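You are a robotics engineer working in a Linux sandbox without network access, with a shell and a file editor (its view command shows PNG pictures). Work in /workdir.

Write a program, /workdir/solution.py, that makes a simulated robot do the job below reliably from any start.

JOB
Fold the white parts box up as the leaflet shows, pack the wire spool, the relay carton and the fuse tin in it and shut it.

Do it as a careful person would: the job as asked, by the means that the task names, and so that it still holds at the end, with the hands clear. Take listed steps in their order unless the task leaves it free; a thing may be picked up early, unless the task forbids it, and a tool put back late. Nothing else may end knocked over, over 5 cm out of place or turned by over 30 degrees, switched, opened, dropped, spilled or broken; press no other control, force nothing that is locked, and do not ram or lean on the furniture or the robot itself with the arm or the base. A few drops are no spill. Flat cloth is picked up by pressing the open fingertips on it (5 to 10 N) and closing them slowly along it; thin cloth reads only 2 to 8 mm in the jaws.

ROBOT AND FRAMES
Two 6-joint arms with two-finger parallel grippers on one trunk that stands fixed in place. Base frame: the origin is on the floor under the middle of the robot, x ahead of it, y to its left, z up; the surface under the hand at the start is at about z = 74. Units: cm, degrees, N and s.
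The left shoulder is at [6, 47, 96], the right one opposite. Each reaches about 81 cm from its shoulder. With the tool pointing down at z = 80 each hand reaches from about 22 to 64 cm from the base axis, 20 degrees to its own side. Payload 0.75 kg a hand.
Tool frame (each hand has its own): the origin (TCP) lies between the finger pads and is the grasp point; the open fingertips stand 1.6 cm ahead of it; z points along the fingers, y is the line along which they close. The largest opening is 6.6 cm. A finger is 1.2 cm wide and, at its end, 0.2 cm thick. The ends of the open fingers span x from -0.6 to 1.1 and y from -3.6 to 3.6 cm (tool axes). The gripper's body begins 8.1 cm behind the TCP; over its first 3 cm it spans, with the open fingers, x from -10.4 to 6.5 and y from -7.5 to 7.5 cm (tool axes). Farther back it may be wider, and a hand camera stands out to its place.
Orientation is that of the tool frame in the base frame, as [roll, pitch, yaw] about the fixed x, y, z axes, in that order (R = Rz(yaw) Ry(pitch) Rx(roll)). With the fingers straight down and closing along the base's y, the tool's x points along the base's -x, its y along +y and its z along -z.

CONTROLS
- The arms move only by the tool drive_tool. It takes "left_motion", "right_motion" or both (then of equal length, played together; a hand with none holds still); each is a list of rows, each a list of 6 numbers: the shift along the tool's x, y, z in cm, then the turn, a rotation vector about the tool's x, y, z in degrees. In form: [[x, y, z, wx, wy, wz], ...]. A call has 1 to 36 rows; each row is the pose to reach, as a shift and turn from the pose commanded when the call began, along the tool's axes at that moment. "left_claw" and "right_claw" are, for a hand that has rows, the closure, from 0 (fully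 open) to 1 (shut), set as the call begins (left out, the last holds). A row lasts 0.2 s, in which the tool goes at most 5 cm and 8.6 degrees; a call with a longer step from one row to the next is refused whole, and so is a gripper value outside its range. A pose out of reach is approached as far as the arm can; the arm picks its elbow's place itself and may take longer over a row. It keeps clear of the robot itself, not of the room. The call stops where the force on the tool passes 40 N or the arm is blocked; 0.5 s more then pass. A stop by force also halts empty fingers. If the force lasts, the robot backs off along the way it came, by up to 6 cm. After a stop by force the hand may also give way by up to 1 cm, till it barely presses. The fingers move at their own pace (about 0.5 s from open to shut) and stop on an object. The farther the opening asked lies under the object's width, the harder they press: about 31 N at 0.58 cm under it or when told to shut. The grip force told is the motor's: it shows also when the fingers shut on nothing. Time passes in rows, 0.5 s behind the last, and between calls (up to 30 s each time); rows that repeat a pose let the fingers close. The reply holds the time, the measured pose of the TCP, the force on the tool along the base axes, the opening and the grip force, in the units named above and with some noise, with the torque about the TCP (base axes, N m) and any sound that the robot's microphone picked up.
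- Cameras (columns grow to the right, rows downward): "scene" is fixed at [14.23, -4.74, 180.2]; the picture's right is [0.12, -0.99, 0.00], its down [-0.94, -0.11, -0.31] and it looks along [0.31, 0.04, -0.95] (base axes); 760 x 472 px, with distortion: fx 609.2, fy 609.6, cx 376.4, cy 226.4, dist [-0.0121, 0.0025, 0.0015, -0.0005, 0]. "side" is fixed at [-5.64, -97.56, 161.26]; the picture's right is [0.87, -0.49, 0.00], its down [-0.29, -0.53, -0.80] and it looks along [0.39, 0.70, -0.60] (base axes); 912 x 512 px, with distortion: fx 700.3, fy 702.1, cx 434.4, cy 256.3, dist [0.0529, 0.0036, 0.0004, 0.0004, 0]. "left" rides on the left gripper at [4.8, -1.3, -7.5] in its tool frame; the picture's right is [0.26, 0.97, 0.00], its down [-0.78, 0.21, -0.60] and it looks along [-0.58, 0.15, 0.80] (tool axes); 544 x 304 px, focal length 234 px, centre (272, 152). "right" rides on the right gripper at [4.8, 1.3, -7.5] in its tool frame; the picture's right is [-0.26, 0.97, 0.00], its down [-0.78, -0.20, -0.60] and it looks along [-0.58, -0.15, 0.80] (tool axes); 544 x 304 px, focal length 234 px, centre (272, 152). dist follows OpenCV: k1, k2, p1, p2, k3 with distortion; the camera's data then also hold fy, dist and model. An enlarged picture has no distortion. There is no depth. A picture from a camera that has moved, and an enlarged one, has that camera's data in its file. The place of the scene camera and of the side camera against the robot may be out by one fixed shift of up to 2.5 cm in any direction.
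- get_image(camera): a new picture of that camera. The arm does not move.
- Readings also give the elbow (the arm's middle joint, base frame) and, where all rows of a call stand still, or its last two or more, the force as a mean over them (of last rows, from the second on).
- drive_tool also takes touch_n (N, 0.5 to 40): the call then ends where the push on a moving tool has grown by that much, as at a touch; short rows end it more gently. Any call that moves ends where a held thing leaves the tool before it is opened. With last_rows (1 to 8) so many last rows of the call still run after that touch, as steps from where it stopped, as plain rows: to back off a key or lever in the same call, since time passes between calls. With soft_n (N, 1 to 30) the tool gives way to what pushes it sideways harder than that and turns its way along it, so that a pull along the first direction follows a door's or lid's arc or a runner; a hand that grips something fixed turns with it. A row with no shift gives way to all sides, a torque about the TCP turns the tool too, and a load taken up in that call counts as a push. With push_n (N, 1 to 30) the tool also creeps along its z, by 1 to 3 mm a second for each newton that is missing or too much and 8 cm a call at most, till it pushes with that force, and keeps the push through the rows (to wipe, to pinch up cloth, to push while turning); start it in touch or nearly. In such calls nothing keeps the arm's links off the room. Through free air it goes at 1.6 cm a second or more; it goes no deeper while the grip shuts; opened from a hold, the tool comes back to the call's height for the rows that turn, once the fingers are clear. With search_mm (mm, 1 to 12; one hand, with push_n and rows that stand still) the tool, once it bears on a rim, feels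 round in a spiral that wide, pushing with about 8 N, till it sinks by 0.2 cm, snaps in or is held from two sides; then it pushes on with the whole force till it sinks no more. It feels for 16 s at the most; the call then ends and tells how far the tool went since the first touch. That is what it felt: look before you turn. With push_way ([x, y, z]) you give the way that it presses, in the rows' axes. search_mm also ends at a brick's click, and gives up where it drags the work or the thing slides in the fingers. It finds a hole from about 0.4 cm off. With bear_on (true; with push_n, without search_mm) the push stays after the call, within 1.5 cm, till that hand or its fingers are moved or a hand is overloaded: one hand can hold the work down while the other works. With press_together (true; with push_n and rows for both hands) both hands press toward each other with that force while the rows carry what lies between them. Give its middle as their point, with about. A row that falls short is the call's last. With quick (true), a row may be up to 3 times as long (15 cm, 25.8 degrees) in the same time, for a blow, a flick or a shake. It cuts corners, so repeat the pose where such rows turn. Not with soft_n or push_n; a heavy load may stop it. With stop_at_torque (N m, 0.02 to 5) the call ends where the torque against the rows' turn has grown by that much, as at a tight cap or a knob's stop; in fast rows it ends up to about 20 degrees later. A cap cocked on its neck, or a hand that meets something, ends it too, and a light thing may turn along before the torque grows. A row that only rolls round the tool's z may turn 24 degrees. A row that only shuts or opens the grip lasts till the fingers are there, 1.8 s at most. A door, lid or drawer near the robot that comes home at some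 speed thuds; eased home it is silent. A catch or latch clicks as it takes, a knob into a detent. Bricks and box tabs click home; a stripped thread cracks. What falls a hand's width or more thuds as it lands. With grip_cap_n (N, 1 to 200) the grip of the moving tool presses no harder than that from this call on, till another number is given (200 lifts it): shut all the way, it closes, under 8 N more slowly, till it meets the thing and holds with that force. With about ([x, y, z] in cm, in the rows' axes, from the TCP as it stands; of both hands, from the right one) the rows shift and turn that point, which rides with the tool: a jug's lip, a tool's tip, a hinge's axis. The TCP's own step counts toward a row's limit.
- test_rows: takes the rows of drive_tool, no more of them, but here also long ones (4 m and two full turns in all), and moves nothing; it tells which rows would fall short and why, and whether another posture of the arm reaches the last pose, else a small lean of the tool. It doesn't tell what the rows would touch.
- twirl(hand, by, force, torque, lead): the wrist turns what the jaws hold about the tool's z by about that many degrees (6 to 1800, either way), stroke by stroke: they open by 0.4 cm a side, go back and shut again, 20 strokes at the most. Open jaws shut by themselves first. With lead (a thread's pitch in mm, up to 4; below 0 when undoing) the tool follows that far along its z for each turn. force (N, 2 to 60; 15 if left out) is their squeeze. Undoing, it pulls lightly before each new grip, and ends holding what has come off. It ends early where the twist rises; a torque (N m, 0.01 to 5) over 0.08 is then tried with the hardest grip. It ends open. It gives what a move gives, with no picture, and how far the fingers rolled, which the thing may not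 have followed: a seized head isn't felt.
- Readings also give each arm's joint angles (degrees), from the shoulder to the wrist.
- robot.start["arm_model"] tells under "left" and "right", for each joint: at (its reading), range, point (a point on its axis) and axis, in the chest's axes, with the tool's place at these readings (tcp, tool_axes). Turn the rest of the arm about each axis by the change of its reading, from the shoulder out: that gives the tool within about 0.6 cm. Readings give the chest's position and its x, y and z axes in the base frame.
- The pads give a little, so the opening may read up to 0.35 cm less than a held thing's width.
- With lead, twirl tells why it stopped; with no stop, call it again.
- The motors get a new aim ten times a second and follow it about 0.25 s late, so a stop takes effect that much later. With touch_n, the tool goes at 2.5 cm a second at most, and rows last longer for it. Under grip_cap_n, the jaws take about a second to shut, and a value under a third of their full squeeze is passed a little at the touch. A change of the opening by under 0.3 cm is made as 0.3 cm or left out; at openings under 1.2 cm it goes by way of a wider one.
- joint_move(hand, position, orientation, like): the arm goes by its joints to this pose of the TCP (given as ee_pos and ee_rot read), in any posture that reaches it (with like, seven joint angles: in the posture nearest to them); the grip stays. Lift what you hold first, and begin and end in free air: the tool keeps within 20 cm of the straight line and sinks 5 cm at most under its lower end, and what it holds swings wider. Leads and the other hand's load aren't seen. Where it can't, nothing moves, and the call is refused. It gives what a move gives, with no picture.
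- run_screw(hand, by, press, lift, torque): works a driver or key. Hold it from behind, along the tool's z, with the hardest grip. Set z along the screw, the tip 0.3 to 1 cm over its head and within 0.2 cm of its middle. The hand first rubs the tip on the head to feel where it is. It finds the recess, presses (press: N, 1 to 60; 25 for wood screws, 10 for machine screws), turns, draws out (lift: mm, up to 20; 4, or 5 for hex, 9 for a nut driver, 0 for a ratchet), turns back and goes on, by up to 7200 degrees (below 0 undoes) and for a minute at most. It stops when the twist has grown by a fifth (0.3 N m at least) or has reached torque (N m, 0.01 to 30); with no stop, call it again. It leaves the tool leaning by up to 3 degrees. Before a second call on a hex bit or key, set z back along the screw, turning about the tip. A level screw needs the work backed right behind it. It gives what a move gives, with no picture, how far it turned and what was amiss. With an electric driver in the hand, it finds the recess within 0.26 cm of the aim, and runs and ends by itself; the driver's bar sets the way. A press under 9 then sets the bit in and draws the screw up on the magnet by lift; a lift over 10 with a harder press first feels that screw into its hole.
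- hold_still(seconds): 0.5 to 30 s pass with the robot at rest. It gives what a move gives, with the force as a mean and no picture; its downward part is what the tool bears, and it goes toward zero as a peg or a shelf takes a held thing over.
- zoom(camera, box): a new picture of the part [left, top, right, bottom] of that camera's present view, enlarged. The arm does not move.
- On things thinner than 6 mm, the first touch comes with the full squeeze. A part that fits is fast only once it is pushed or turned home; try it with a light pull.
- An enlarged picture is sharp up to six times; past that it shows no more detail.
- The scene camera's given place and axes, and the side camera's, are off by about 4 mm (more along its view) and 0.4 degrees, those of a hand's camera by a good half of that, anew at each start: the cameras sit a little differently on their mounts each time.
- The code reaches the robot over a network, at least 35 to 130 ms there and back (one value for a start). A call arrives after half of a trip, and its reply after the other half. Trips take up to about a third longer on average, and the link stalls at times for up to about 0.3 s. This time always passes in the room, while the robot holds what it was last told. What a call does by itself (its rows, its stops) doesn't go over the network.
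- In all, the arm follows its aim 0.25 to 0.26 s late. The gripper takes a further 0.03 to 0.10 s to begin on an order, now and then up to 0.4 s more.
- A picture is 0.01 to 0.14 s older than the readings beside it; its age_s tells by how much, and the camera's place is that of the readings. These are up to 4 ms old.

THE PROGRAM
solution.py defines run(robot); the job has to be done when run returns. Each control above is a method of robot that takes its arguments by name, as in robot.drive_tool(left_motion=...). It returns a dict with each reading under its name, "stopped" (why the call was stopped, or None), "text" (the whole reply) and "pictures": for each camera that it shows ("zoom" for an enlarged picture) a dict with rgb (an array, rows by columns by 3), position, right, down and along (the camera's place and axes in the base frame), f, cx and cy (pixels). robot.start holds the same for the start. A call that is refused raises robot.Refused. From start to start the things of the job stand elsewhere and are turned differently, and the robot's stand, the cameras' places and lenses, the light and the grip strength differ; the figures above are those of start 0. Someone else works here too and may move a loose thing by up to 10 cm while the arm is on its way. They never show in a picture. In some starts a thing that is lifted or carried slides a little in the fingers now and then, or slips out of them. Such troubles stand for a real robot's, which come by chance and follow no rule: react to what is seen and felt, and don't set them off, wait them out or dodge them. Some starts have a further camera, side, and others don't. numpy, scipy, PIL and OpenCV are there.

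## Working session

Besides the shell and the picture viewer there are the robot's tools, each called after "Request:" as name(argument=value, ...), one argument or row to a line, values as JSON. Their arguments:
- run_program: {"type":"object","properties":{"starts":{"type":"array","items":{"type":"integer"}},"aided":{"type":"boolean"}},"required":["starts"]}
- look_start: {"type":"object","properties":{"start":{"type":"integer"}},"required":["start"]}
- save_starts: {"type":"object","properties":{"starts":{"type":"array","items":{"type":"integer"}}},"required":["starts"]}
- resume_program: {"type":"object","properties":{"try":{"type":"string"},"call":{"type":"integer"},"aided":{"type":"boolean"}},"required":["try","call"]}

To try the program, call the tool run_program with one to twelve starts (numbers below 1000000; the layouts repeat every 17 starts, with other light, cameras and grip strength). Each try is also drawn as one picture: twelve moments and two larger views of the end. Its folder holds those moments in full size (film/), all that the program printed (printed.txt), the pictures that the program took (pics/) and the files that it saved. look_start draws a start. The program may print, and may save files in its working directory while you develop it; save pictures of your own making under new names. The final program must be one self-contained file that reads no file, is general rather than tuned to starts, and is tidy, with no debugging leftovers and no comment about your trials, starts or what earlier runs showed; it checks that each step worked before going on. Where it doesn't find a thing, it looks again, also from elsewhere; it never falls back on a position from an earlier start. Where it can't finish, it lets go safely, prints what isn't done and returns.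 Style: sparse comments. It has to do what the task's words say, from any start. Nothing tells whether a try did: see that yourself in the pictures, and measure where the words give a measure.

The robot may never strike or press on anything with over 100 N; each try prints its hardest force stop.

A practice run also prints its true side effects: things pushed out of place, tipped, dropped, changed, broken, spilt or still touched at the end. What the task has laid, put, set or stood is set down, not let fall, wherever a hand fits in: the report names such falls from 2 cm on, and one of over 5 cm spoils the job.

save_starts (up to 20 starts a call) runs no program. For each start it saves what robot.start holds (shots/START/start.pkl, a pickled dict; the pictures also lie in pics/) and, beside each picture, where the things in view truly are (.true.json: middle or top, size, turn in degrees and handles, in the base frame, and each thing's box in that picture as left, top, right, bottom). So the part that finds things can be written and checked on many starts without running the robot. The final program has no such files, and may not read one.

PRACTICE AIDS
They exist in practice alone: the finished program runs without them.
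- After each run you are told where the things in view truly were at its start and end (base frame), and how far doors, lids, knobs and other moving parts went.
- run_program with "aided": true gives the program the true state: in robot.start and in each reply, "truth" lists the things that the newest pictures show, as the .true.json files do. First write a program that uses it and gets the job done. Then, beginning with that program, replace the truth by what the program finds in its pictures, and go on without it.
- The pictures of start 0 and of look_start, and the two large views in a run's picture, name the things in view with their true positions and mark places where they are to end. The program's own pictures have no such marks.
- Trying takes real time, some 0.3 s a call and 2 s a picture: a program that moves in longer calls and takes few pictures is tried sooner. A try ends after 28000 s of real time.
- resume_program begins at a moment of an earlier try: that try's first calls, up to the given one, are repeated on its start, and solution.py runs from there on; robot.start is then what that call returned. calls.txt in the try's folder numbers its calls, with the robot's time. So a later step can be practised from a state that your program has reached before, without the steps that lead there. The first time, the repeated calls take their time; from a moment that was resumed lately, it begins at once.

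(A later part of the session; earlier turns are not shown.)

```bash
cd /workdir; cat src/b_see.py src/b_things.py src/b_tune.py
```

```text
# ---------------------------------------------------------------- the box
# Box frame: origin on the table under the middle of the base, y towards the lid, x towards the robot.
# It is left-handed when the lid lies to the left, so that one choreography serves both cases.

CARD = 0.3
BLANK = {  # panel: parent, a point of its hinge, its outline for x > 0 (None: no cut between two corners)
    "base": (None, None, [(8.65, -7.65), None, (8.65, 7.66)]),
    "side": ("base", (8.65, 0), [(8.65, -7.4), None, (14, -7.4), (14, 7.4), None, (8.65, 7.4)]),
    "front ear": ("side", (0, -7.32), [(9, -7.4), (9, -13.35), (12.8, -13.35), (13.8, -11.3), (13.8, -7.4)]),
    "back ear": ("side", (0, 7.32), [(13.8, 7.4), (13.8, 11.3), (12.8, 13.35), (9, 13.35), (9, 7.4)]),
    "front wall": ("base", (0, -7.65), [(8.82, -12.96), (8.82, -7.65)]),
    "wall top": ("front wall", (0, -12.96), [(8.4, -13.64), None, (8.4, -12.96)]),
    "inner wall": ("wall top", (0, -13.64), [(0, -18.85), (2.9, -18.85), (3.05, -19.15), (6.25, -19.15), (6.4, -18.85),
                                             (8.1, -18.85), (8.4, -13.64)]),
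    "back wall": ("base", (0, 7.66), [(8.68, 7.66), (8.68, 12.96)]),
    "lid": ("back wall", (0, 12.96), [(8.3, 12.96), None, (8.3, 27.26)]),
    "wing": ("lid", (8.21, 0), [(8.3, 13.1), None, (8.9, 13.9), (10, 14.5), (11.6, 16.5), (12.7, 18.7), (12.7, 25),
                                (8.3, 26.7)]),
    "flap": ("lid", (0, 27.26), [(7.75, 27.26), (6.6, 31.85), (0, 31.85)]),
}
PAIRED = ("side", "front ear", "back ear", "wing")


def dotted(a, b):
    return a + np.outer(np.arange(0.35, norm(b - a) - 0.3, 0.5), unit(b - a))


class Panel:
    """One stiff piece of the blank; paired ones are named (kind, +1 or -1) for the near and the far one."""

    def __init__(self, kind, x):
        parent, hinge, outline = BLANK[kind]
        self.name = (kind, x) if x else kind
        self.parent = (parent, x) if parent in PAIRED else parent
        corners, points, normals = [], [np.empty((0, 3))], [np.empty((0, 3))]
        for s in [x] if x else (1, -1):
            line = [c and np.array([s * c[0], c[1], CARD / 2]) for c in outline]
            corners += [c for c in line if c is not None]
            for a, b in zip(line, line[1:]):
                if a is not None and b is not None:
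                    points.append(dotted(a, b))
                    normals.append(np.tile(s * np.cross(unit(b - a), Z), (len(points[-1]), 1)))
        self.points, self.normals = np.concatenate(points), np.concatenate(normals)
        self.bounds = ConvexHull(np.array(corners)[:, :2]).equations
        if hinge:
            self.hinge = np.array([hinge[0] * (x or 1), hinge[1], CARD / 2])
            self.out = unit(self.hinge * [1, 1, 0])
            self.axis = np.cross(self.out, Z)
            ends = [(c - self.hinge) @ self.axis for c in corners if (c - self.hinge) @ self.out < 0.2]
            self.crease = dotted(self.hinge + min(ends) * self.axis, self.hinge + max(ends) * self.axis)


PANELS = [Panel(kind, x) for kind in BLANK for x in ((1, -1) if kind in PAIRED else (0,))]


def placed(angles):
    """Where each panel is carried from its flat place."""
    moves = {"base": np.eye(4)}
    for panel in PANELS[1:]:
        moves[panel.name] = moves[panel.parent] @ about(panel.hinge, panel.axis, angles.get(panel.name, 0))
    return moves


def borders(angles, eye):
    """Points on the cut edges and sharp folds seen from eye, each with a step along and a step to the darker side."""
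    moves, parts = placed(angles), []
    eyes = {name: apply(inv(M), eye) - Z * CARD / 2 for name, M in moves.items()}
    faces = {name: Z * np.sign(e[2]) * CARD / 2 for name, e in eyes.items()}

    def add(name, points, out, darker):
        parts.append(apply(moves[name], np.stack([points, points + 0.1 * np.cross(Z, out), points + 0.1 * darker], 1)))

    for panel in PANELS:
        name, face = panel.name, faces[panel.name]
        add(name, panel.points + face, panel.normals, panel.normals)
        towards = eyes[name] - panel.points
        strip = ((towards * panel.normals).sum(1) > 0.5 * norm(towards, axis=1)) & (apply(moves[name], panel.points)[:, 2] > 1.2)
        add(name, panel.points[strip] - face, panel.normals[strip], face)
        if angles.get(name, 0) > 45:
            for owner, out in ((panel.parent, panel.out), (name, -panel.out)):
                if abs(moves[owner][2, 2]) > 0.72:
                    add(owner, panel.crease + faces[owner] - out * faces[owner][2], out, out)
    edges = np.concatenate(parts)
    seen = np.ones(len(edges), bool)
    for panel in PANELS:
        p, e = apply(inv(moves[panel.name]), edges[:, 0]) - Z * CARD / 2, eyes[panel.name]
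        crossing = p[:, :2] + (e[:2] - p[:, :2]) * (p[:, 2] / (p[:, 2] - e[2] + 1e-9))[:, None]
        inside = (crossing @ panel.bounds[:, :2].T + panel.bounds[:, 2] < 0.15).all(1)
        seen &= ~(inside & (p[:, 2] * np.sign(e[2]) < -0.2))
    return edges[seen]


def moved(box, x, y, turn):
    return pose(rot(Z, turn) @ box[:3, :3], box[:3, 3] + [x, y, 0])


# ---------------------------------------------------------------- pictures

SLACK = np.array([(x, y, 0) for x in ramp(-0.3, 0.3, 0.1) for y in ramp(-0.3, 0.3, 0.1)])


def camera_of(picture):
    return pose(np.column_stack([picture["right"], picture["down"], picture["along"]]), picture["position"])


def sample(image, at):
    return map_coordinates(image, [at[..., 1], at[..., 0]], order=1, mode="nearest")


class View:
    """A picture with its camera's pose. Card is told from wood and from its own cut edges by its blue."""

    def __init__(self, picture, camera, white=None):
        self.camera, self.white = camera, white
        self.f, self.centre = picture["f"], np.array([picture["cx"], picture["cy"]]) - 0.5
        rgb = np.ascontiguousarray(picture["rgb"])
        if "dist" in picture:
            K = [np.array([[self.f, 0, self.centre[0]], [0, fy, self.centre[1]], [0, 0, 1]])
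                 for fy in (picture.get("fy", self.f), self.f)]
            rgb = cv2.undistort(rgb, K[0], np.array(picture["dist"], float), None, K[1])
        self.rgb = rgb.astype(np.float32)
        smooth = cv2.GaussianBlur(self.rgb, (0, 0), 1)
        bright = smooth.max(2) / np.percentile(smooth.max(2), 95)
        tint = smooth[..., 2] / (smooth[..., 0] + 1)
        grey = tint > 0.95 * np.percentile(tint[bright > 0.9], 80)
        dark = ((bright < 0.27) | (grey & (bright < 0.5))).astype(np.uint8)
        dark = cv2.morphologyEx(dark, cv2.MORPH_OPEN, np.ones((6, 6), np.uint8))
        self.clear = cv2.distanceTransform(np.pad(1 - dark[1:-1, 1:-1], 1), cv2.DIST_L2, 3)
        blue = self.rgb[..., 2] / np.percentile(smooth[..., 2], 95)
        self.sharp = cv2.GaussianBlur(blue, (0, 0), 0.7)
        self.cues = np.sqrt(blue) / 0.15, np.log((self.rgb[..., 2] + 8) / (self.rgb[..., 0] + 8)) / 0.3
        self.slopes = {}

    def project(self, points, camera=None):
        camera = self.camera if camera is None else camera
        d = (points - camera[:3, 3]) @ camera[:3, :3]
        return self.centre + self.f * d[..., :2] / np.maximum(d[..., 2:], 0.1)

    def card_colour(self, box):
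        """The colour of the flat blank's base and lid."""
        at = self.project(apply(box, [(x, y, CARD) for x in range(-7, 8) for y in range(-7, 27)]))
        at = at[sample(self.clear, at) > 3]
        return np.median([sample(self.rgb[..., k], at) for k in range(3)], axis=1)

    def colours(self):
        """The logarithms of red, green and blue, zero on the card."""
        return np.log(np.moveaxis(cv2.GaussianBlur(self.rgb, (0, 0), 0.7) / self.white, -1, 0) + 0.04).astype(np.float32)

    def scale(self, point):
        """Pixels to the centimetre."""
        return self.f / norm(point - self.camera[:3, 3])

    def edges(self, box, angles):
        return borders(angles, apply(inv(box), self.camera[:3, 3]))

    def lines(self, box, edges):
        """Where the edge points fall in the picture, and their outward normals there."""
        at, along, out = self.project(apply(box, edges)).transpose(1, 0, 2)
        normals = (along - at)[:, ::-1] * [1, -1]
        normals *= np.sign(((out - at) * normals).sum(1))[:, None] / (norm(normals, axis=1)[:, None] + 1e-9)
        return at, normals

    def contrast(self, at, normals, blur):
        """How sharply the picture darkens outwards at these places, from -1 to 1; 0 near the robot's dark parts."""
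        if blur not in self.slopes:
            self.slopes[blur] = 0
            for cue, weight in zip(self.cues, (0.4, 0.6)):
                slope = np.stack(np.gradient(cv2.GaussianBlur(cue, (0, 0), blur))[::-1], -1) * -2.5 * np.hypot(blur, 0.8)
                self.slopes[blur] += slope * (weight * (self.clear > 1.5 * blur + 1) / np.sqrt(1 + (slope ** 2).sum(-1)))[..., None]
        slope = self.slopes[blur]
        u, v = (np.clip(at[..., k] + 0.5, 0, slope.shape[1 - k] - 1).astype(int) for k in (0, 1))
        s = slope[v, u]
        return s[..., 0] * normals[:, 0] + s[..., 1] * normals[:, 1] - 0.7 * np.abs(s[..., 0] * normals[:, 1] - s[..., 1] * normals[:, 0])

    def search(self, box, angles, reach, turn, step):
        """The best-fitting pose of the box within reach and turn of the given one."""
        edges = self.edges(box, angles)
        edges = edges[::max(int(step / 0.3), 1)]
        shifts = np.array([[x, y, 0] for x in ramp(-reach, reach, step) for y in ramp(-reach, reach, step)])
        blur = max(round(0.7 * step * self.scale(box[:3, 3]), 1), 0.8)
        best = []
        for angle in ramp(-turn, turn, step * 3.5):
            turned = moved(box, 0, 0, angle)
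            at = self.project(apply(turned, edges[:, 0]) + shifts[:, None])
            scores = self.contrast(at, self.lines(turned, edges)[1], blur).sum(1)
            best.append((scores.max(), *shifts[scores.argmax(), :2], angle))
        return moved(box, *max(best)[1:])

    def score(self, box, angles):
        """How well the box with these angles fits, with the camera allowed to be a little off."""
        edges = self.edges(box, angles)
        at = self.project(apply(box, edges[:, 0]) + SLACK[:, None])
        return (self.contrast(at, self.lines(box, edges)[1], 1.3).sum(1) - 40 * (SLACK ** 2).sum(1)).max()

    def steps(self, frame, edges, radius):
        """The edge points, the steepest step within radius pixels of each, and the normals there."""
        at, normals = self.lines(frame, edges)
        offsets = np.arange(-radius - 1, radius + 1.1, 0.5)
        profile = sample(self.sharp, at[:, None] + normals[:, None] * offsets[:, None])
        drop = profile[:, :-2] - profile[:, 2:]
        k = drop[:, 1:-1].argmax(1) + 1
        a, b, c = (drop[np.arange(len(k)), k + i] for i in (-1, 0, 1))
        found = at + normals * (offsets[k + 1] + 0.25 * (a - c) / np.minimum(a - 2 * b + c, -1e-6))[:, None]
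        good = b >= np.maximum(np.maximum(a, c), 0.01)
        return edges[good, 0], found[good], normals[good]

    def match(self, box, edges, radius):
        points, found, normals = self.steps(box, edges, radius)
        good = self.contrast(found, normals, 0.8) > 0.3
        return points[good], found[good], normals[good]

    def misses(self, matches, box, camera=None):
        points, found, normals = matches
        return ((self.project(apply(box, points), camera) - found) * normals).sum(1)

    def support(self, box, edges):
        """The share of the unhidden edge points that show, and their number."""
        count = (sample(self.clear, self.lines(box, edges)[0]) > 2.2).sum()
        return len(self.match(box, edges, 1.5)[0]) / max(count, 1), count

    def refine(self, box, angles, radii=(3, 2)):
        edges = self.edges(box, angles)
        for radius in radii:
            matches = self.match(box, edges, radius)
            box = moved(box, *fit(lambda v: self.misses(matches, moved(box, *v)), np.zeros(3), np.ones(3), 0.7))
        return box

    def align(self, box, reach):
        """Moves the camera until the flat blank fits; returns the matches."""
        edges = self.edges(box, {})
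        for radius in [r for r in (20, 14, 8, 5, 3, 2) if r <= reach]:
            matches = self.match(box, edges, radius)
            by = fit(lambda v: self.misses(matches, box, nudged(self.camera, v)), np.zeros(6), np.full(6, 2.0), radius / 6 + 0.3)
            self.camera = nudged(self.camera, by)
        return self.match(box, edges, 2)


# ---------------------------------------------------------------- the things to pack

def lattice(xs, ys, z):
    return np.stack(np.meshgrid(xs, ys, [z], indexing="ij"), -1)[:, :, 0]


class Thing:
    """size is length, width and height; berth is its place from the box's middle, along the base axes.

    On wood the thing is known by a patch (length, width, height) of a certain tint, on card by its hue,
    given as the least excess of red over green and of green over blue."""

    def __init__(self, name, size, patches, tints, hue, berth):
        self.name, self.size, self.patches, self.tints, self.hue, self.berth = name, size, patches, tints, hue, berth
        self.round = size[0] == size[1]
        self.pose = None

    def tint(self, view, middle):
        """Redness for the spool, else blueness, which also tells the carton's label from wood; and its brightness."""
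        r, g, b = view.colours()
        if self.name == "relay carton":
            return np.dstack([np.minimum(b - r, 0.6), g])
        if self.round:
            label = np.ones((int(2.6 * view.scale(middle)) | 1,) * 2, np.uint8)
            return np.dstack([1.7 * cv2.morphologyEx(np.clip(r + b - 2 * g, -0.1, 0.6), cv2.MORPH_CLOSE, label), 0 * g])
        return np.dstack([np.minimum(b - r - np.float32(0.2) * (view.clear < 1), 0.6), 0 * g])

    def find(self, view, middle, reach, step, avoid):
        """The pose within reach of middle where the patch stands out best from all four sides, with its score."""
        tint = self.tint(view, middle)
        offsets = np.arange(-reach - 4, reach + 4, step)
        grid = lattice(offsets, offsets, 0)

        def mean(image, long, wide):
            return cv2.blur(image, (int(wide / step) | 1, int(long / step) | 1))

        best = (0, None)
        for angle in range(0, 90 if self.round else 180, 5):
            frame = pose(rot(Z, angle), [*middle[:2], TABLE])
            points = apply(frame, grid)
            allowed = (norm(grid, axis=-1) < reach) & (np.abs(points[..., :2] - [46, 0]) < [27, 57]).all(-1)
            for place in avoid:
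                allowed &= norm(points[..., :2] - place[:2], axis=-1) > 3.2
            for length, width, height in self.patches:
                at = view.project(points + height * Z).astype(np.float32)
                image = cv2.remap(tint, at, None, cv2.INTER_LINEAR, borderValue=(9, 0))
                inner, bright = cv2.split(mean(image, length - 0.3, width - 0.3))
                rims = mean(image[..., 0], 0.4, width * 0.7), mean(image[..., 0], length * 0.7, 0.4)
                steps = inner - [np.roll(rims[axis], side * round((half + 0.2) / step), axis)
                                 for axis, half in enumerate((length / 2, width / 2)) for side in (1, -1)]
                score = np.minimum(steps.min(0) + 0.5 * steps.mean(0), 3 * steps.min(0))
                score *= allowed & (bright > mean(image[..., 1], 8, 7) - 0.05) & (inner > self.tints[0]) & (inner < self.tints[1])
                if score.max() > best[0]:
                    best = score.max(), frame @ shift(*grid.reshape(-1, 3)[score.argmax()])
        return best

    def trim(self, view, rough):
        """The pose near a rough one at which the patches' outlines lie on sharp edges."""
        grid = lattice(ramp(-6, 6, 0.1), ramp(-6, 6, 0.1), 0)
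        colours, fits = np.dstack(view.colours()), []
        for angle in range(0, 180, 2):
            frame = moved(rough, 0, 0, angle)
            at = view.project(apply(frame, grid + [0, 0, self.size[2]])).astype(np.float32)
            slopes = norm(np.gradient(cv2.remap(colours, at, None, cv2.INTER_LINEAR), axis=(0, 1)), axis=-1)
            facing = (slopes - slopes[::-1]) / (slopes.sum(0) + 0.06)
            score = sum(np.roll(cv2.blur(facing[axis], window), side * round(5 * half), axis)
                        for length, width, _ in self.patches for side in (1, -1)
                        for axis, half, window in ((0, length, (int(8 * width) | 1, 1)), (1, width, (1, int(8 * length) | 1))))
            score *= norm(grid, axis=-1) < 2.6
            fits.append((score.max(), frame @ shift(*grid.reshape(-1, 3)[score.argmax()])))
        return max(fits, key=lambda fit: fit[0])[1]

    def blot(self, view, box):
        """The pose of a blot of the thing's hue and size on the box's floor or open lid, or None."""
        points = apply(box, lattice(ramp(-8, 8, 0.1), ramp(-6.6, 27, 0.1), CARD + self.size[2]))
        r, g, b = (sample(plane, view.project(points)) for plane in view.colours())
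        colour = (r - g + 1j * (g - b)) / complex(*self.hue)
        own = (colour.real > 1) & (np.abs(np.angle(colour, deg=True)) < 28) & (np.maximum(r, b) > -1.5)
        own = cv2.morphologyEx(own.astype(np.uint8), cv2.MORPH_OPEN, np.ones((3, 3), np.uint8))
        count, labels = cv2.connectedComponents(cv2.morphologyEx(own, cv2.MORPH_CLOSE, np.ones((7, 7), np.uint8)))
        for k in range(1, count):
            middle, sides, angle = cv2.minAreaRect(points[labels == k][:, :2].astype(np.float32))
            if np.abs(np.sort(sides)[::-1] - self.size[:2]).max() < 1.3:
                return pose(rot(Z, angle + 90 * (sides[1] > sides[0])), [*middle, TABLE + CARD])
        return None

    def shows(self, view, place):
        """Whether colour shows where the thing would lie at that place on the white card."""
        points = lattice(ramp(-0.5, 0.5, 0.05), ramp(-0.5, 0.5, 0.05), 1) * self.size
        colours = np.array([sample(plane, view.project(apply(place, points))) for plane in view.colours()])
        return (np.ptp(colours, axis=0) > 0.45).mean() > 0.05


def things():
    return [Thing("wire spool", (4.8, 4.8, 1.8), [(4.8, 4.8, 1.2)], (0.3, 2), (0.45, 0), (0, -3.1)),
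            Thing("relay carton", (5.6, 4.0, 1.9), [(4.6, 3.1, 1.9), (5.6, 4.0, 1.9)], (-0.5, 0.15), (0.3, 0.55), (3.2, 2.6)),
            Thing("fuse tin", (6.1, 3.7, 1.7), [(6.1, 3.7, 1.3)], (0.05, 2), (-0.3, -0.25), (-3.3, 2.5))]


# ---------------------------------------------------------------- calibration

LOOKS = np.array([(1, 0, 133, 75, 44, 111), (46, -11, 131, 64, 36, 78), (51, 48, 44, 21, 95, 46), (72, 52, 48, -19, 103, 60),
                  (62, 5, 127, -44, 48, -42), (73, 26, 88, -57, 57, -110), (4, 20, 116, 54, 75, -95)], float)
FINGER = np.array([(1.4, 4.41, -2.5), (0.92, 3.31, -0.08), (-0.07, 3.28, -0.14), (-1.08, 3.56, -3.0)])
# How far off each arm may be: its six joints, then the seats of its base and of its camera (three shifts, three turns).
DOUBT = np.array([1, 1, 1, 3, 3, 3, 0.5, 0.5, 0.1, 0.15, 0.4, 0.01, 0.25, 0.25, 0.45, 0.22, 0.22, 0.22])


def finger_edges():
    """The outlines of the open fingertips, as seen by the hand's camera."""
    edges = []
    for side in (1, -1):
        corners = FINGER * [1, side, 1]
        inside = corners.mean(0) + [0, 0.3 * side, -1]
        for a, b in zip(corners, corners[1:]):
            for point in a + np.outer(np.linspace(0.15, 0.85, 6), b - a):
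                edges.append([point, point + 0.1 * unit(b - a), point + 0.05 * (inside - point)])
    return np.array(edges)


def locate(views, box, angles, names):
    """The box's pose in the first view and the named hinges' angles in all of them, starting from what is expected.

    Returns the share of the edges that show, the pose and the angles."""
    scene, best = views[0], (0, None, None)
    for reach, turn, step, enough in ((0.8, 3, 0.2, 0.6), (4, 20, 0.4, 0.48), (12, 45, 0.8, 0)):
        found, bent = scene.search(box, angles, reach, turn, step), dict(angles)
        found = scene.refine(scene.search(found, angles, step, 4 * step, 0.2), angles)
        for name in names:
            trials = ramp(-35 if name[0].endswith("ear") else -15, 115, 1.0 if name in ("back wall", "lid") else 2.5)
            scores = [sum(view.score(found, {**bent, name: a}) for view in views) for a in trials]
            bent[name] = trials[np.argmax(scores - np.minimum(0.2 * np.abs(trials - angles[name]), 6))]
        found = scene.refine(found, bent)
        support = scene.support(found, scene.edges(found, bent))[0]
        if support > max(best[0], 0.3 if norm(found - box) < 0.8 else 0.4):
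            best = support, found, bent
        if best[0] > enough:
            break
    if DEBUG: locate.support = best[0], reach
    return best


class Eyes:
    def __init__(self, rig):
        self.rig = rig
        pictures = rig.robot.start["pictures"]
        self.mounts = {arm: inv(arm.read @ TIP) @ camera_of(pictures[arm.name]) for arm in rig.arms}
        self.errors = {arm: np.zeros(6) for arm in rig.arms}
        self.whole = View(pictures["scene"], camera_of(pictures["scene"]))
        self.correction = np.eye(4)
        self.whites = {}

    def camera(self, arm, joints):
        return arm.fk(joints + arm.offset) @ nudged(self.mounts[arm], self.errors[arm])

    def hand(self, arm):
        self.rig.call("hold_still", seconds=0.5)
        picture = self.rig.call("get_image", camera=arm.name)["pictures"][arm.name]
        joints = arm.ik(arm.base @ camera_of(picture) @ inv(self.mounts[arm]), arm.joints)
        joints = arm.joints if joints is None else joints
        view = View(picture, self.camera(arm, joints), self.whites.get(arm.name))
        view.arm, view.joints = arm, joints
        return view

    def scene(self, middle=None, size=None):
        """The scene camera's picture, or its enlarged part round a point."""
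        if middle is None:
            picture = self.rig.call("get_image", camera="scene")["pictures"]["scene"]
        else:
            at = self.whole.project(middle, self.correction @ self.whole.camera)
            frame = np.array(self.whole.rgb.shape[1::-1])
            half = np.minimum(self.whole.scale(middle) * size / 2, frame / 2)
            at = np.clip(at, half, frame - half)
            picture = self.rig.call("zoom", camera="scene", box=np.r_[at - half, at + half].astype(int).tolist())["pictures"]["zoom"]
        return View(picture, self.correction @ camera_of(picture), self.whites.get("scene"))

    def find_blank(self):
        view = self.scene()
        box = view.search(shift(42, 0, TABLE), {}, 24, 180, 1.2)
        box = view.refine(view.search(box, {}, 1.5, 5, 0.3), {})
        return box if view.support(box, view.edges(box, {}))[0] > 0.5 else None

    def adjust(self, values):
        for arm, own in zip(self.rig.arms, values.reshape(2, -1)):
            seat = shift(*arm.shoulder)
            arm.offset, arm.base, self.errors[arm] = own[:6], nudged(seat, own[6:12]) @ inv(seat), own[12:]

    def calibrate(self, seen, views):
        """Fits the arms' errors to hand views of the flat blank and of the fingertips; returns the blank's pose."""
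        fingers, values = finger_edges(), np.zeros(3 + 2 * len(DOUBT))

        def misses(values):
            self.adjust(values[3:])
            box = moved(seen, *values[:3])
            return np.concatenate([view.misses(matches, box, self.camera(view.arm, view.joints)) for view, matches in blanks] +
                                  [view.misses(matches, np.eye(4), nudged(self.mounts[view.arm], self.errors[view.arm]))
                                   for view, matches in tips])

        for radius in (20, 10, 5, 2):
            box, blanks, tips = moved(seen, *values[:3]), [], []
            for view in views:
                view.camera = nudged(self.mounts[view.arm], self.errors[view.arm])
                tips.append((view, view.steps(np.eye(4), fingers, radius)))
                view.camera = self.camera(view.arm, view.joints)
                if radius == 20:
                    view.camera = box @ inv(view.search(box, {}, 7, 8, 0.8)) @ view.camera
                matches = view.align(box, radius)
                if len(matches[0]) > 50 and view.support(box, view.edges(box, {}))[0] > 0.6:
                    blanks.append((view, matches))
            if min(sum(view.arm is arm for view, _ in blanks) for arm in self.rig.arms) < (2 if radius > 2 else 5):
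                return None
            values = fit(misses, values, np.r_[5, 5, 5, DOUBT, DOUBT] / 3, radius / 6 + 0.6)
        miss = np.abs(misses(values)).mean()
        if DEBUG: print(len(blanks), round(miss, 2), end=' ', file=LOG)
        for arm in self.rig.arms:
            arm.recalibrated()
            self.whites[arm.name] = np.median([view.card_colour(box) for view, _ in blanks if view.arm is arm], axis=0)
        return moved(seen, *values[:3]) if miss < 0.6 else None

    def settle_scene(self, box, seen):
        """Corrects the scene camera, which showed the blank at seen, by the blank's true pose."""
        self.correction = box @ inv(seen) @ self.correction
        view = self.scene(apply(box, [0, 6, 0]), 60)
        before = view.camera
        view.align(box, 8)
        self.correction = view.camera @ inv(before) @ self.correction
        self.whites["scene"] = view.card_colour(box)
```

```bash
cd /workdir; cat src/c_fold.py
```

```text
# ---------------------------------------------------------------- moving about the box

GRIPPER = np.array([(0, 0, -5.5, 2.8), (-0.5, -6, -10.2, 2), (-0.5, 6, -10.2, 2), (5.3, 0, -9.6, 2), (-8.8, 0, -13.1, 2.6),
                    (0, 0, -17, 3), (0, 0, -21.5, 4)])  # balls: x, y, z, radius
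ENDS = np.array([(0, -10, CARD), (0, 20, CARD)])


def title(name):
    return name[0] if isinstance(name, tuple) else name


def clearance(M):
    """How far the gripper keeps from the robot's stand and the side wall, and from where the leaflet may lean."""
    x, y, z = apply(M, GRIPPER[:, :3]).T
    fixed = np.minimum(np.hypot(np.maximum(x - 17, 0), np.maximum(z - 83.3, 0)), 60.5 - y)
    return (fixed - GRIPPER[:, 3]).min(), (61 + 0.35 * (z - TABLE) - x - GRIPPER[:, 3]).min()


def upright(arm, points, jaws):
    """The steepest hand that reaches all the points; its pose at the first."""
    out = unit((np.mean(points, axis=0) - arm.shoulder) * [1, 1, 0])
    for lean in range(0, 50, 3):
        fingers = out * sin(lean) - Z * cos(lean)
        poses = [hand(p + Z * up, fingers, jaws) for p in points for up in (0, 8)]
        if all(arm.posture(M) is not None and clearance(M)[0] > 0 for M in poses):
            return poses[0]
    raise Failed(f"the {arm.name} hand cannot reach {np.round(points[0], 1)}")


def parked(arm):
    return hand([26, 46 * arm.side, TABLE + 28], -Z, Y)


class Bench:
    """The two hands at the box. The front hand is the one at its front wall, the rear hand the one at its lid."""

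    def __init__(self, robot):
        self.rig = Rig(robot)
        self.eyes = Eyes(self.rig)
        self.box, self.angles = np.eye(4), {panel.name: 0.0 for panel in PANELS}
        self.front, self.rear = self.rig.arms

    def set_box(self, M):
        lid_left = M[1, 1] > 0
        self.box = M @ np.diag([-1 if lid_left else 1, 1, 1, 1])
        self.front, self.rear = self.rig.arms[::-1] if lid_left else self.rig.arms

    def station(self, x, y):
        """The box square to the robot, y off the middle towards the front hand."""
        return pose(np.diag([-1, self.rear.side, 1]), [x, y * self.front.side, TABLE])

    def world(self, M):
        return self.box @ M @ np.diag([1, np.sign(np.linalg.det(self.box)), 1, 1])

    def way(self, vector):
        return self.box[:3, :3] @ vector

    def go(self, arm, way, **options):
        self.rig.move({arm: way}, **options)

    def wait(self, seconds):
        self.rig.call("hold_still", seconds=seconds)

    def rise(self, arm, height, opening=None):
        M = arm.goal
        if M[2, 3] < TABLE + height - 0.5:
            self.go(arm, [M, shift(0, 0, TABLE + height - M[2, 3]) @ M], opening=opening)

    def come(self, arm, M, height=9.0, opening=None):
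        """Brings the hand over M."""
        self.rise(arm, height)
        self.rig.travel(arm, shift(0, 0, max(TABLE + height - M[2, 3], 0)) @ M, opening)

    def park(self, arm):
        if norm(arm.goal - parked(arm)) > 0.01:
            self.come(arm, parked(arm), 12, JAWS)

    def other(self, arm):
        return self.front if arm is self.rear else self.rear

    def hold(self, arm, x, y, lean=30.0, z=CARD, force=15, gap=JAWS):
        """Presses the card down with two open fingertips, the hand leaning away from the other one."""
        away = 1 if arm is self.rear else -1
        M = self.world(hand([x, y, z + 0.55 * sin(lean)], [0, -away * sin(lean), -cos(lean)], -away * X))
        if norm(M - arm.goal) < 1 and arm.load.any():
            return
        if norm(M - arm.goal) < 6:
            self.let_go(arm, 1.5)
        else:
            self.come(arm, M, 9, gap)
        self.go(arm, [shift(0, 0, 1.2) @ M], opening=gap, step=1.5)
        self.go(arm, [M, pressing(M, force / 2), pressing(M, force)], step=1.5)

    def let_go(self, arm, height):
        M = arm.tip()
        self.go(arm, [M, M, shift(0, 0, height) @ M])

    def across(self, y, z, roll, x=0.0):
        """A hand whose jaws close in the y-z plane; a positive roll points its fingers towards the lid."""
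        return self.world(hand([x, y, z], [0, sin(roll), -cos(roll)], [0, -cos(roll), -sin(roll)]))

    def off(self, box):
        """How far the box's ends lie from those of the given pose."""
        return norm(apply(self.box, ENDS) - apply(box, ENDS), axis=1).max()

    def look(self, arm=None, *names, angles=None):
        """Finds the box anew and measures the named hinges, with the scene camera and that hand's."""
        views = [self.eyes.scene(apply(self.box, [0, 6, 0]), 50)] + ([self.eyes.hand(arm)] if arm else [])
        before, (_, box, angles) = self.box, locate(views, self.box, angles or self.angles, names)
        if DEBUG: box, angles = dev_look(self, views, names, box, angles)
        if box is None:
            raise Failed("the box was lost from view")
        self.box = box
        self.angles.update({name: angles[name] for name in names})
        if self.off(before) > 2.5 and any(arm.load.any() for arm in self.rig.arms):
            raise Failed("the box moved under the hand")

    def expect(self, name, least):
        if self.angles[name] < least:
            raise Failed(f"the {title(name)} is folded by only {self.angles[name]:.0f} degrees")

    def feel(self, arm, name):
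        if arm.opening < 0.08:
            raise Failed(f"the {title(name)} is not in the fingers")

    def pinch(self, arm, name, force):
        self.go(arm, [arm.goal] * 7, opening=0, cap=force)
        self.feel(arm, name)


# ---------------------------------------------------------------- folding

LOCKED = {"front wall": 90, "wall top": 87, "inner wall": 93, ("side", 1): 89, ("side", -1): 89,
          ("front ear", 1): 90, ("front ear", -1): 90}
SPRUNG = {"front wall": 51, "wall top": 34, "inner wall": 71}  # rolled over and let go before the tabs hold
SHUT = {"back wall": 90, "lid": 90, "flap": 90, ("wing", 1): 90, ("wing", -1): 90}
AJAR = {"back wall": 48, "lid": 34, "flap": 66, ("wing", 1): 98, ("wing", -1): 98}  # let go before the flap holds


class Folding(Bench):
    def drag(self, target):
        """Slides the blank to the target pose under the fingertips of both hands."""
        start = self.box
        turn = rotvec(target[:3, :3] @ start[:3, :3].T)[2]
        stages = [moved(start, *(target - start)[:2, 3] * t, turn * t) for t in ramp(0, 1, 0.1)]
        holds = {}
        for arm, spot in zip((self.front, self.rear), ENDS):
            points = [apply(B, spot) for B in stages]
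            holds[arm] = upright(arm, points, np.cross(Z, points[0] - arm.shoulder))
            self.come(arm, holds[arm], 8, opening=0)
        self.look()
        if self.off(start) > 1:
            return
        self.rig.move({arm: [shift(0, 0, 1) @ M, M, pressing(M, 10), pressing(M, 10)] for arm, M in holds.items()}, step=1.5)
        ways = {}
        for arm, M in holds.items():
            spot = apply(inv(start), arm.tip()[:3, 3])
            points = np.array([apply(B, spot) for B in stages])
            ways[arm] = [(pose(M[:3, :3], p), np.r_[4.0 * unit(d + 1e-9) - 10 * Z, 0, 0, 0])
                         for p, d in zip(points[1:], np.diff(points, axis=0))]
        self.rig.move(ways, step=1.0)
        self.rig.move({arm: [pressing(arm.tip(), 4), arm.tip(), shift(0, 0, 8) @ arm.tip()] for arm in holds})
        self.box = target
        self.look()

    def raise_panel(self, arm, name, hinge, out, width, facing, enough=16, goal=None, least_lean=0):
        """Picks a flat panel's edge up and, with a goal, bends the panel over to that angle.

        One fingertip stands on the card inside the hinge while the other takes the edge and the hand
        rolls inwards. The crease keeps part of that, so the next stroke takes the edge higher on the pad."""
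        hinge, along = np.array([*hinge, 0.0]), np.cross(out, Z)
        own = np.sign(along @ (apply(inv(self.box), arm.shoulder) - hinge))
        gap = min(width + 1.3, JAWS)
        span = gap - 0.45
        foot = np.array([width - span, CARD])

        def face(angle, radius=width):
            return np.array([radius * cos(angle) + 0.15 * sin(angle), 0.15 + radius * sin(angle) - 0.15 * cos(angle)])

        def fingers(middle, roll):
            down = (out * sin(roll) - Z * cos(roll)) * cos(lean) - along * own * sin(lean)
            p = hinge + out * middle[0] + Z * (middle[1] + 0.55 * sin(lean))
            return self.world(hand(p, down, (out * cos(roll) + Z * sin(roll)) * facing))

        def standing(roll, gap, force=0, push=0):
            M = fingers(foot + ray(roll) * gap / 2, roll)
            load = pressing(M, force, -gap / 2 * np.sign(M[:3, 1] @ self.way(out)))[1]
            return (M, load - np.r_[push * self.way(out), 0, 0, 0]) if force else M

        for lean in range(least_lean, 32, 2):
            if arm.room([shift(0, 0, z) @ standing(-3, gap) for z in (9, -0.5)] + [standing(44, 6)]) > 3:
                break
        self.come(arm, standing(-2.8, gap), 9, gap)
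        self.go(arm, [shift(0, 0, 3) @ standing(-2.8, gap)])
        self.look(arm, name)
        for stroke in range(6):
            if self.angles[name] > enough:
                break
            level, roll, push = (-2, 38, 3) if stroke else (-2.8, 28, 6)
            self.go(arm, [shift(0, 0, 0.6) @ standing(level, gap)] + [standing(level, gap, f) for f in (0, 10, 20, 20)], step=1.5)
            self.go(arm, [standing(r, span, 20, min(2 * (r - level), push)) for r in ramp(level, 1.5, 0.35)], opening=width - 0.35, cap=12)
            self.go(arm, [standing(r, span - r * 0.012, 20, push) for r in ramp(2, roll, 2)])
            self.wait(3)
            eased = min(arm.opening + 0.4, gap)
            self.go(arm, [standing(roll, eased, 6)], opening=eased)
            self.go(arm, [standing(roll, gap, 3)] * 2, opening=gap)
            self.go(arm, [shift(0, 0, 0.3) @ standing(r, gap) for r in ramp(roll, 0, 6)])
            self.angles[name] += 6
            self.look(arm, name)
        else:
            raise Failed(f"the {title(name)} could not be picked up")
        if goal is None:
            return
        way = [fingers(foot + [gap / 2, 0.3], 0)]
        for a in ramp(12, goal, 6):
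            pad = face(a) - [0, 1.1] if a < 90 else face(a, width - 1.1) + [0.1 * (sin(a) - 1), 0]
            pad[1] = max(pad[1], 0.25)
            way.append((fingers(pad - [gap / 2, 0], 0), np.r_[self.way(Z * cos(a) - out * sin(a)) * a * 0.018, 0, 0, 0]))
        self.go(arm, way)
        self.wait(10)
        back = [M for M, _ in way[:0:-1]][:int((goal - 70) / 6)]
        self.go(arm, back + [shift(0, 0, 4) @ back[-1]])
        self.angles[name] = 0.56 * goal

    def fold_ear(self, arm, name, goal=148):
        """Takes an ear by its upper edge and turns it about its hinge."""
        x, y = name[1], 1 if name[0] == "back ear" else -1

        def held(angle, facing=None):
            radial = np.array([-x * sin(angle), y * cos(angle), 0])
            return self.world(hand([8.65 * x, 7.32 * y, 3.6] + radial * 3.4, -Z, np.cross(Z, radial) * (facing or way_round)))

        way_round = max((1, -1), key=lambda f: arm.room([held(a, f) for a in ramp(0, goal, 20)]))
        self.come(arm, held(0), 9, 4.0)
        self.look(arm, name)
        first = self.angles[name]
        self.go(arm, [shift(0, 0, 4) @ held(first), shift(*self.way(X) * x * 0.5) @ held(first)])
        self.go(arm, [held(first)])
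        self.pinch(arm, name, 15)
        self.go(arm, [held(a) for a in ramp(first, goal, 6)], turn=7)
        self.wait(10)
        self.feel(arm, name)
        self.go(arm, [held(a) for a in ramp(goal, 90, 6)], turn=7)
        self.go(arm, [held(90)] * 2 + [shift(0, 0, 5) @ held(90)], opening=2.5)
        self.angles[name] = 0.59 * goal
        self.go(arm, [arm.goal] * 2, opening=JAWS)
        self.look(arm, name)

    def roll_front(self):
        """Brings the front wall upright, rolls the inner wall over and clamps the two together."""
        arm, x = self.front, -4.5

        def arc(angle):
            return np.array([-7.65, 0]) + max(9.6 - angle * 0.02, 8.9) * np.array([-cos(angle), sin(angle)])

        def rolled(angle):
            return np.array([-7.68 + 4.0 * sin(angle) - 0.15 * cos(angle), 6.1 + 4.0 * cos(angle) + 0.15 * sin(angle)])

        def inner(point, roll, gap, push=(0, 0)):
            M = self.across(*(point - ray(roll) * gap / 2), roll, x)
            force = self.way([0, *push])
            return M, np.r_[force, np.cross(apply(self.box, [x, *point]) - M[:3, 3], force)]

        def outer(point, roll, gap):
            return self.across(*(point + ray(roll) * gap / 2), roll, x)

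        if self.angles["front wall"] < 25:
            self.rise(arm, 5)
            self.go(arm, [self.across(-21.5, 5, 35, x), self.across(-21, 1.0, 35, x)], opening=0, cap=200)
            self.go(arm, [self.across(y, 0.6, 35, x) for y in (-19.5, -17.4)] + [inner(arc(a), 35, 0) for a in ramp(10, 45, 5)], step=1.0)
            self.go(arm, [arm.goal] * 3, opening=JAWS)
            self.go(arm, [inner(arc(a), 35, JAWS, (2, 0)) for a in ramp(68, 106, 4)])
            self.go(arm, [inner(rolled(a), np.interp(a, (50, 110), (35, 0)), JAWS, (1, -5)) for a in ramp(50, 110, 3)])
        else:
            self.come(arm, outer((-15, 3.2), 48, JAWS), 12, JAWS)
            self.go(arm, [outer((y, 3.2), 48, JAWS) for y in (-15, -8)], step=1.0)
            for roll, gap, z in ((38, 5.6, 3.5), (26, 4.9, 3.9), (13, 4.5, 4.3)):
                self.go(arm, [outer((-8.1, z), roll, gap)], opening=gap, turn=4)
        self.angles.update(SPRUNG)
        self.go(arm, [inner(rolled(a), 0, 4.3, (0, -5)) for a in (114, 118, 122, 126)], opening=4.3)
        way = [self.across(np.interp(t, (0, 1), (-6.4, -7.35)), np.interp(t, (0, 1), (3.4, 1.3)), 0, x) for t in ramp(0, 1, 0.1)]
        self.go(arm, [pressing(M, 4) for M in way], opening=0, cap=12)
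        self.go(arm, [pressing(way[-1], 3)] * 4, opening=0, cap=200)
        if DEBUG: show(self, 'clamped', arm, ['side'])
        if arm.opening < 0.55:
            raise Failed("the inner wall was not rolled over")

    def press_front(self):
        """Presses the rolled edge down while the eased clamp slides down the wall, so that the tabs click home."""
        rear, front = self.rear, self.front
        grip = self.across(-7.33, 0, 0, -4.5)
        for force, y in ((29, -6.8), (33, -6.6), (33, -7.0), (33, -6.8)):
            clamp = shift(0, 0, front.tip()[2, 3] - TABLE) @ grip
            self.go(front, [clamp])
            self.let_go(rear, 9 if rear.goal[2, 3] < TABLE + 3 else 4)
            self.look(angles={**self.angles, **LOCKED})
            M = self.world(hand([6.0, y, 5.65], [-0.25, -0.45, -1], -X))
            self.come(rear, M, 9, 0)
            self.go(rear, [shift(0, 0, 1) @ M, M, pressing(M, 8)], step=1.0)
            self.go(front, [clamp] * 4, opening=0, cap=9)
            self.go(rear, [pressing(M, f) for f in (18, 25, force, force)])
            self.go(front, [pressing(clamp, f) for f in (8, 8, 14, 14, 20, 20)])
            if DEBUG: show(self, 'slid', front, ['side'])
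            self.go(front, [front.tip()] * 4, opening=1.5)
            if self.rig.clicks:
                self.angles.update(LOCKED)
                return self.let_go(rear, 4)
            self.go(front, [shift(0, 0, 2.2) @ grip] * 2)
            self.go(front, [front.goal] * 4, opening=0, cap=200)
        raise Failed("the tabs did not click")

    def slide(self, target):
        """Slides the tray to the target pose by its front wall."""
        arm = self.front
        M = self.across(-7.33, 2.5, 0, -4.5)
        self.park(self.rear)
        if norm(M - arm.goal) > 2.5:
            self.come(arm, M, 9, 3)
        self.go(arm, [M], step=1.5)
        self.pinch(arm, "front wall", 200)
        self.go(arm, [pressing(M, 3), pressing(target @ inv(self.box) @ M, 3)], step=1.0, turn=2)
        self.box = target
        self.go(arm, [arm.goal] * 3 + [shift(0, 0, 6) @ arm.goal], opening=3)
        self.look()

    def under(self, y, z, lean=50):
        """The rear hand leaning back, with the upper corners of its fingertips at (y, z)."""
        return self.world(hand([0, y + 0.55 * cos(lean), z - 0.55 * sin(lean)], [0, -sin(lean), -cos(lean)], -X))

    def raise_back(self):
        """Gets under the raised flap and swings the lid up until the back wall stands."""
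        arm = self.rear
        self.come(arm, self.under(33.5, 1.5, 45), 8, 3)
        self.go(arm, [self.under(33.5, 1.5, 45)] + [pressing(self.under(y, 0.8, 45), 3) for y in (33.5, 33.5, 30.8)], step=1.0)
        if DEBUG: show(self, 'under', arm, [])
        way = [self.under(*([7.66, 0] + np.interp(a, (4, 10, 28, 100), (23.1, 22.7, 19.5, 18.7)) * ray(a))) for a in ramp(4, 100, 4)]
        self.go(arm, way, step=1.5)
        self.wait(10)
        if DEBUG: show(self, 'back up', arm, ['side'])
        self.go(arm, way[:7:-1] + [shift(*self.way(Y) * 6) @ way[8]])
        self.angles["back wall"] = 44
        self.look(arm, "back wall", "lid", "flap")

    def fold_wing(self, x, goal=150):
        """Takes the wing on side x by its end and turns it about its hinge."""
        arm, wall, lid, first = self.rear, self.angles["back wall"], self.angles["lid"], self.angles["wing", x]

        def held(angle, wall, facing=None, back=0):
            along, normal = np.r_[0, ray(wall + lid)], np.r_[0, ray(wall + lid + 90)]
            radial = x * X * cos(angle) + normal * sin(angle)
            tilt = np.interp(angle, (30, 130), (4, 25))
            fingers = -along * cos(tilt) - radial * sin(tilt)
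            point = np.r_[8.21 * x, [7.66, 0.15] + 5.3 * ray(wall)] + along * 10.9 + radial * 3.1
            return self.world(hand(point - fingers * back, fingers, np.cross(along, radial) * (facing or way_round)))

        def path(steep, facing=None):
            return [held(first, w, facing) for w in ramp(wall, steep, 5)] + [held(a, steep, facing) for a in ramp(first, goal, 6)]

        steep, way_round = max(((w - lid, f) for w in (55, 65, 75) for f in (1, -1)),
                               key=lambda c: arm.room([held(first, wall, c[1], 5)] + path(*c)))
        self.come(arm, held(first, wall, back=5), 20, 5)
        self.go(arm, [held(first, wall, back=5), held(first, wall)], step=1.5)
        self.pinch(arm, "wing", 20)
        self.go(arm, path(steep), turn=7)
        self.wait(10)
        self.feel(arm, "wing")
        self.go(arm, [held(a, steep) for a in ramp(goal, 90, 6)] + [held(90, w) for w in ramp(steep, wall, 5)], turn=7)
        self.go(arm, [held(90, wall)] * 2 + [held(90, wall, back=10)], opening=2.5)
        self.go(arm, [arm.goal] * 2, opening=JAWS)
        self.angles.update({("wing", x): 0.58 * goal, "flap": -2})
        self.look(arm, "back wall", "lid", ("wing", x))

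    def fold_flap(self, goal=112):
        """Takes the flap and lays the lid back while turning the flap up."""
        self.look(None, "flap")
        arm, wall, lid = self.rear, self.angles["back wall"], self.angles["lid"]
        slope = wall + lid + self.angles["flap"]

        def held(wall, lid, slope, back=0):
            point = [7.66, 0.15] + 5.3 * ray(wall) + 14.3 * ray(wall + lid) + (3.0 + back) * ray(slope)
            return self.across(*point, slope - 90)

        self.come(arm, held(wall, lid, slope, 5), 20, 5)
        self.go(arm, [held(wall, lid, slope, 5), held(wall, lid, slope)], step=1.5)
        self.pinch(arm, "flap", 20)
        self.go(arm, [held(wall * (1 - t), lid * (1 - t), slope + (goal - slope) * t) for t in ramp(0, 1, 0.06)])
        self.wait(10)
        self.feel(arm, "flap")
        self.go(arm, [held(0, 0, a) for a in ramp(goal, 75, 6)])
        self.go(arm, [arm.goal] * 2 + [held(0, 0, 75, 6)], opening=4)
        self.angles.update({"back wall": 0, "lid": 0, "flap": 0.58 * goal})
        self.look(arm, "back wall", "flap")

    def crease_wing(self, x, goal=166, start=80):
        """Pushes the upright wing on side x over with one fingertip and holds it there."""
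        arm, out, name = self.rear, X * x, ("wing", x)
        hinge = np.array([8.21 * x, 21.5, 0.15])
        raised = max(apply(placed(self.angles)["lid"], hinge)[2] - 0.15, 0)

        def pushing(angle, facing=None):
            normal = out * sin(angle) - Z * cos(angle)
            point = hinge + 3.4 * (out * cos(angle) + Z * sin(angle)) + 0.15 * normal + Z * np.interp(angle, (110, 150), (raised, 0))
            return self.world(hand(point - out * 1.2, -Z, out * (facing or way_round))), np.r_[self.way(normal) * -3, 0, 0, 0]

        way_round = max((1, -1), key=lambda f: arm.room([pushing(a, f)[0] for a in (start, goal)]))
        self.come(arm, pushing(start)[0], 9 + raised, 5)
        self.go(arm, [pushing(start)[0]], step=1.5)
        self.go(arm, [pushing(start)[0]] * 2 + [pushing(a) for a in ramp(start, goal, 5)], opening=2.4)
        self.wait(10)
        way = [pushing(a)[0] for a in ramp(goal, start, 6)]
        self.go(arm, way + [shift(0, 0, 6) @ way[-1]], opening=5)
        self.angles[name] = 0.59 * goal
        self.look(arm, name)

    def lift_lid(self):
        """Lifts the lid by its flap, so that it stays off the table."""
        arm, flap = self.rear, self.angles["flap"] + 4

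        def held(wall):
            return self.across(*([7.66, 0.15] + 19.6 * ray(wall) + 3.0 * ray(wall + flap)), wall + flap - 90)

        self.come(arm, held(0), 9, 4)
        self.go(arm, [held(0) @ shift(0, 0, -4), held(0)], step=1.5)
        self.pinch(arm, "flap", 20)
        self.go(arm, [held(a) for a in ramp(0, 56, 4)])
        self.wait(8)
        self.go(arm, [held(a) for a in ramp(56, 20, 4)])
        self.go(arm, [arm.goal] * 3 + [arm.goal @ shift(0, 0, -5)], opening=4)
        self.angles["back wall"] = 16
        self.look(arm, "back wall", "lid", "flap")

    def on_lid(self, wall, lid, radius):
        """The rear hand's fingertips on the outside of the lid."""
        slope = wall + lid
        point = [7.66, 0.15] + 5.3 * ray(wall) + radius * ray(slope)
        point += ray(slope - 90) * (0.15 + 0.55 * abs(sin(slope - 130)))
        return self.world(hand([0, *point], [0, -sin(50), -cos(50)], -X))

    def on_flap(self, lid, flap, radius):
        """The front hand's fingertips on the outside of the flap."""
        slope = 90 + lid + flap
        point = [7.66, 5.45] + 14.3 * ray(90 + lid) + radius * ray(slope)
        point += ray(slope - 90) * (0.15 + 0.55 * abs(sin(slope - 220)))
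        return self.world(hand([0, *point], [0, sin(40), -cos(40)], X))

    def close_lid(self):
        """The rear hand swings the lid over and down while the front hand tucks the flap in."""
        front, rear = self.front, self.rear
        self.hold(front, 0, -7.1, 40, 5.65, 15, 3)
        self.come(rear, self.under(31, 1.4), 14, 3)
        way = [self.under(31, 1.4), self.under(25.8, 1.4)]
        for a in ramp(8, 70, 4):
            way.append(self.under(*([7.66, 0] + np.interp(a, (8, 45, 70), (18.2, 17.5, 14.5)) * ray(a))))
        way += [self.on_lid(w, 10, r) for w, r in zip(ramp(70, 90, 4), np.linspace(9, 7, 6))]
        self.go(rear, way + [self.on_lid(90, a, 7) for a in ramp(12, 56, 3.5)], step=1.5)
        if DEBUG: show(self, 'closing', rear, ['side'])
        self.go(front, [shift(*self.way(by)) @ front.tip() for by in ([0, 0, 0], [0, 0, 0.6], [0, -4, 2], [0, -4, 7])])
        self.angles.update({"back wall": 90, "lid": 51})
        self.look(front, "lid", "flap")
        self.go(front, [self.on_flap(56, a, 3.2) for a in ramp(45, 115, 5)])
        if DEBUG: show(self, 'flap pushed', front, ['side'])
        part = ramp(56, 80, 1.5)
        flaps, radii = np.interp(part, (74, 80), (115, 102)), np.interp(part, (72, 80), (3.2, 1.4))
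        self.rig.move({rear: [self.on_lid(90, a, 7) for a in part], front: list(map(self.on_flap, part, flaps, radii))})
        if DEBUG: show(self, 'tucked', front, ['side'])
        self.go(front, [shift(*self.way([0, -4, 3])) @ front.goal])
        self.go(rear, [self.on_lid(90, a, 7) for a in ramp(80, 90, 2)] + [pressing(self.on_lid(90, 90, 7), 2)] * 3)
        if DEBUG: show(self, 'pressed', rear, ['side'])
        if (rear.tip() - rear.goal)[2, 3] > 0.8:
            raise Failed("the lid does not go down")
        self.wait(10)
        self.let_go(rear, 12)
        self.angles.update(SHUT)
```

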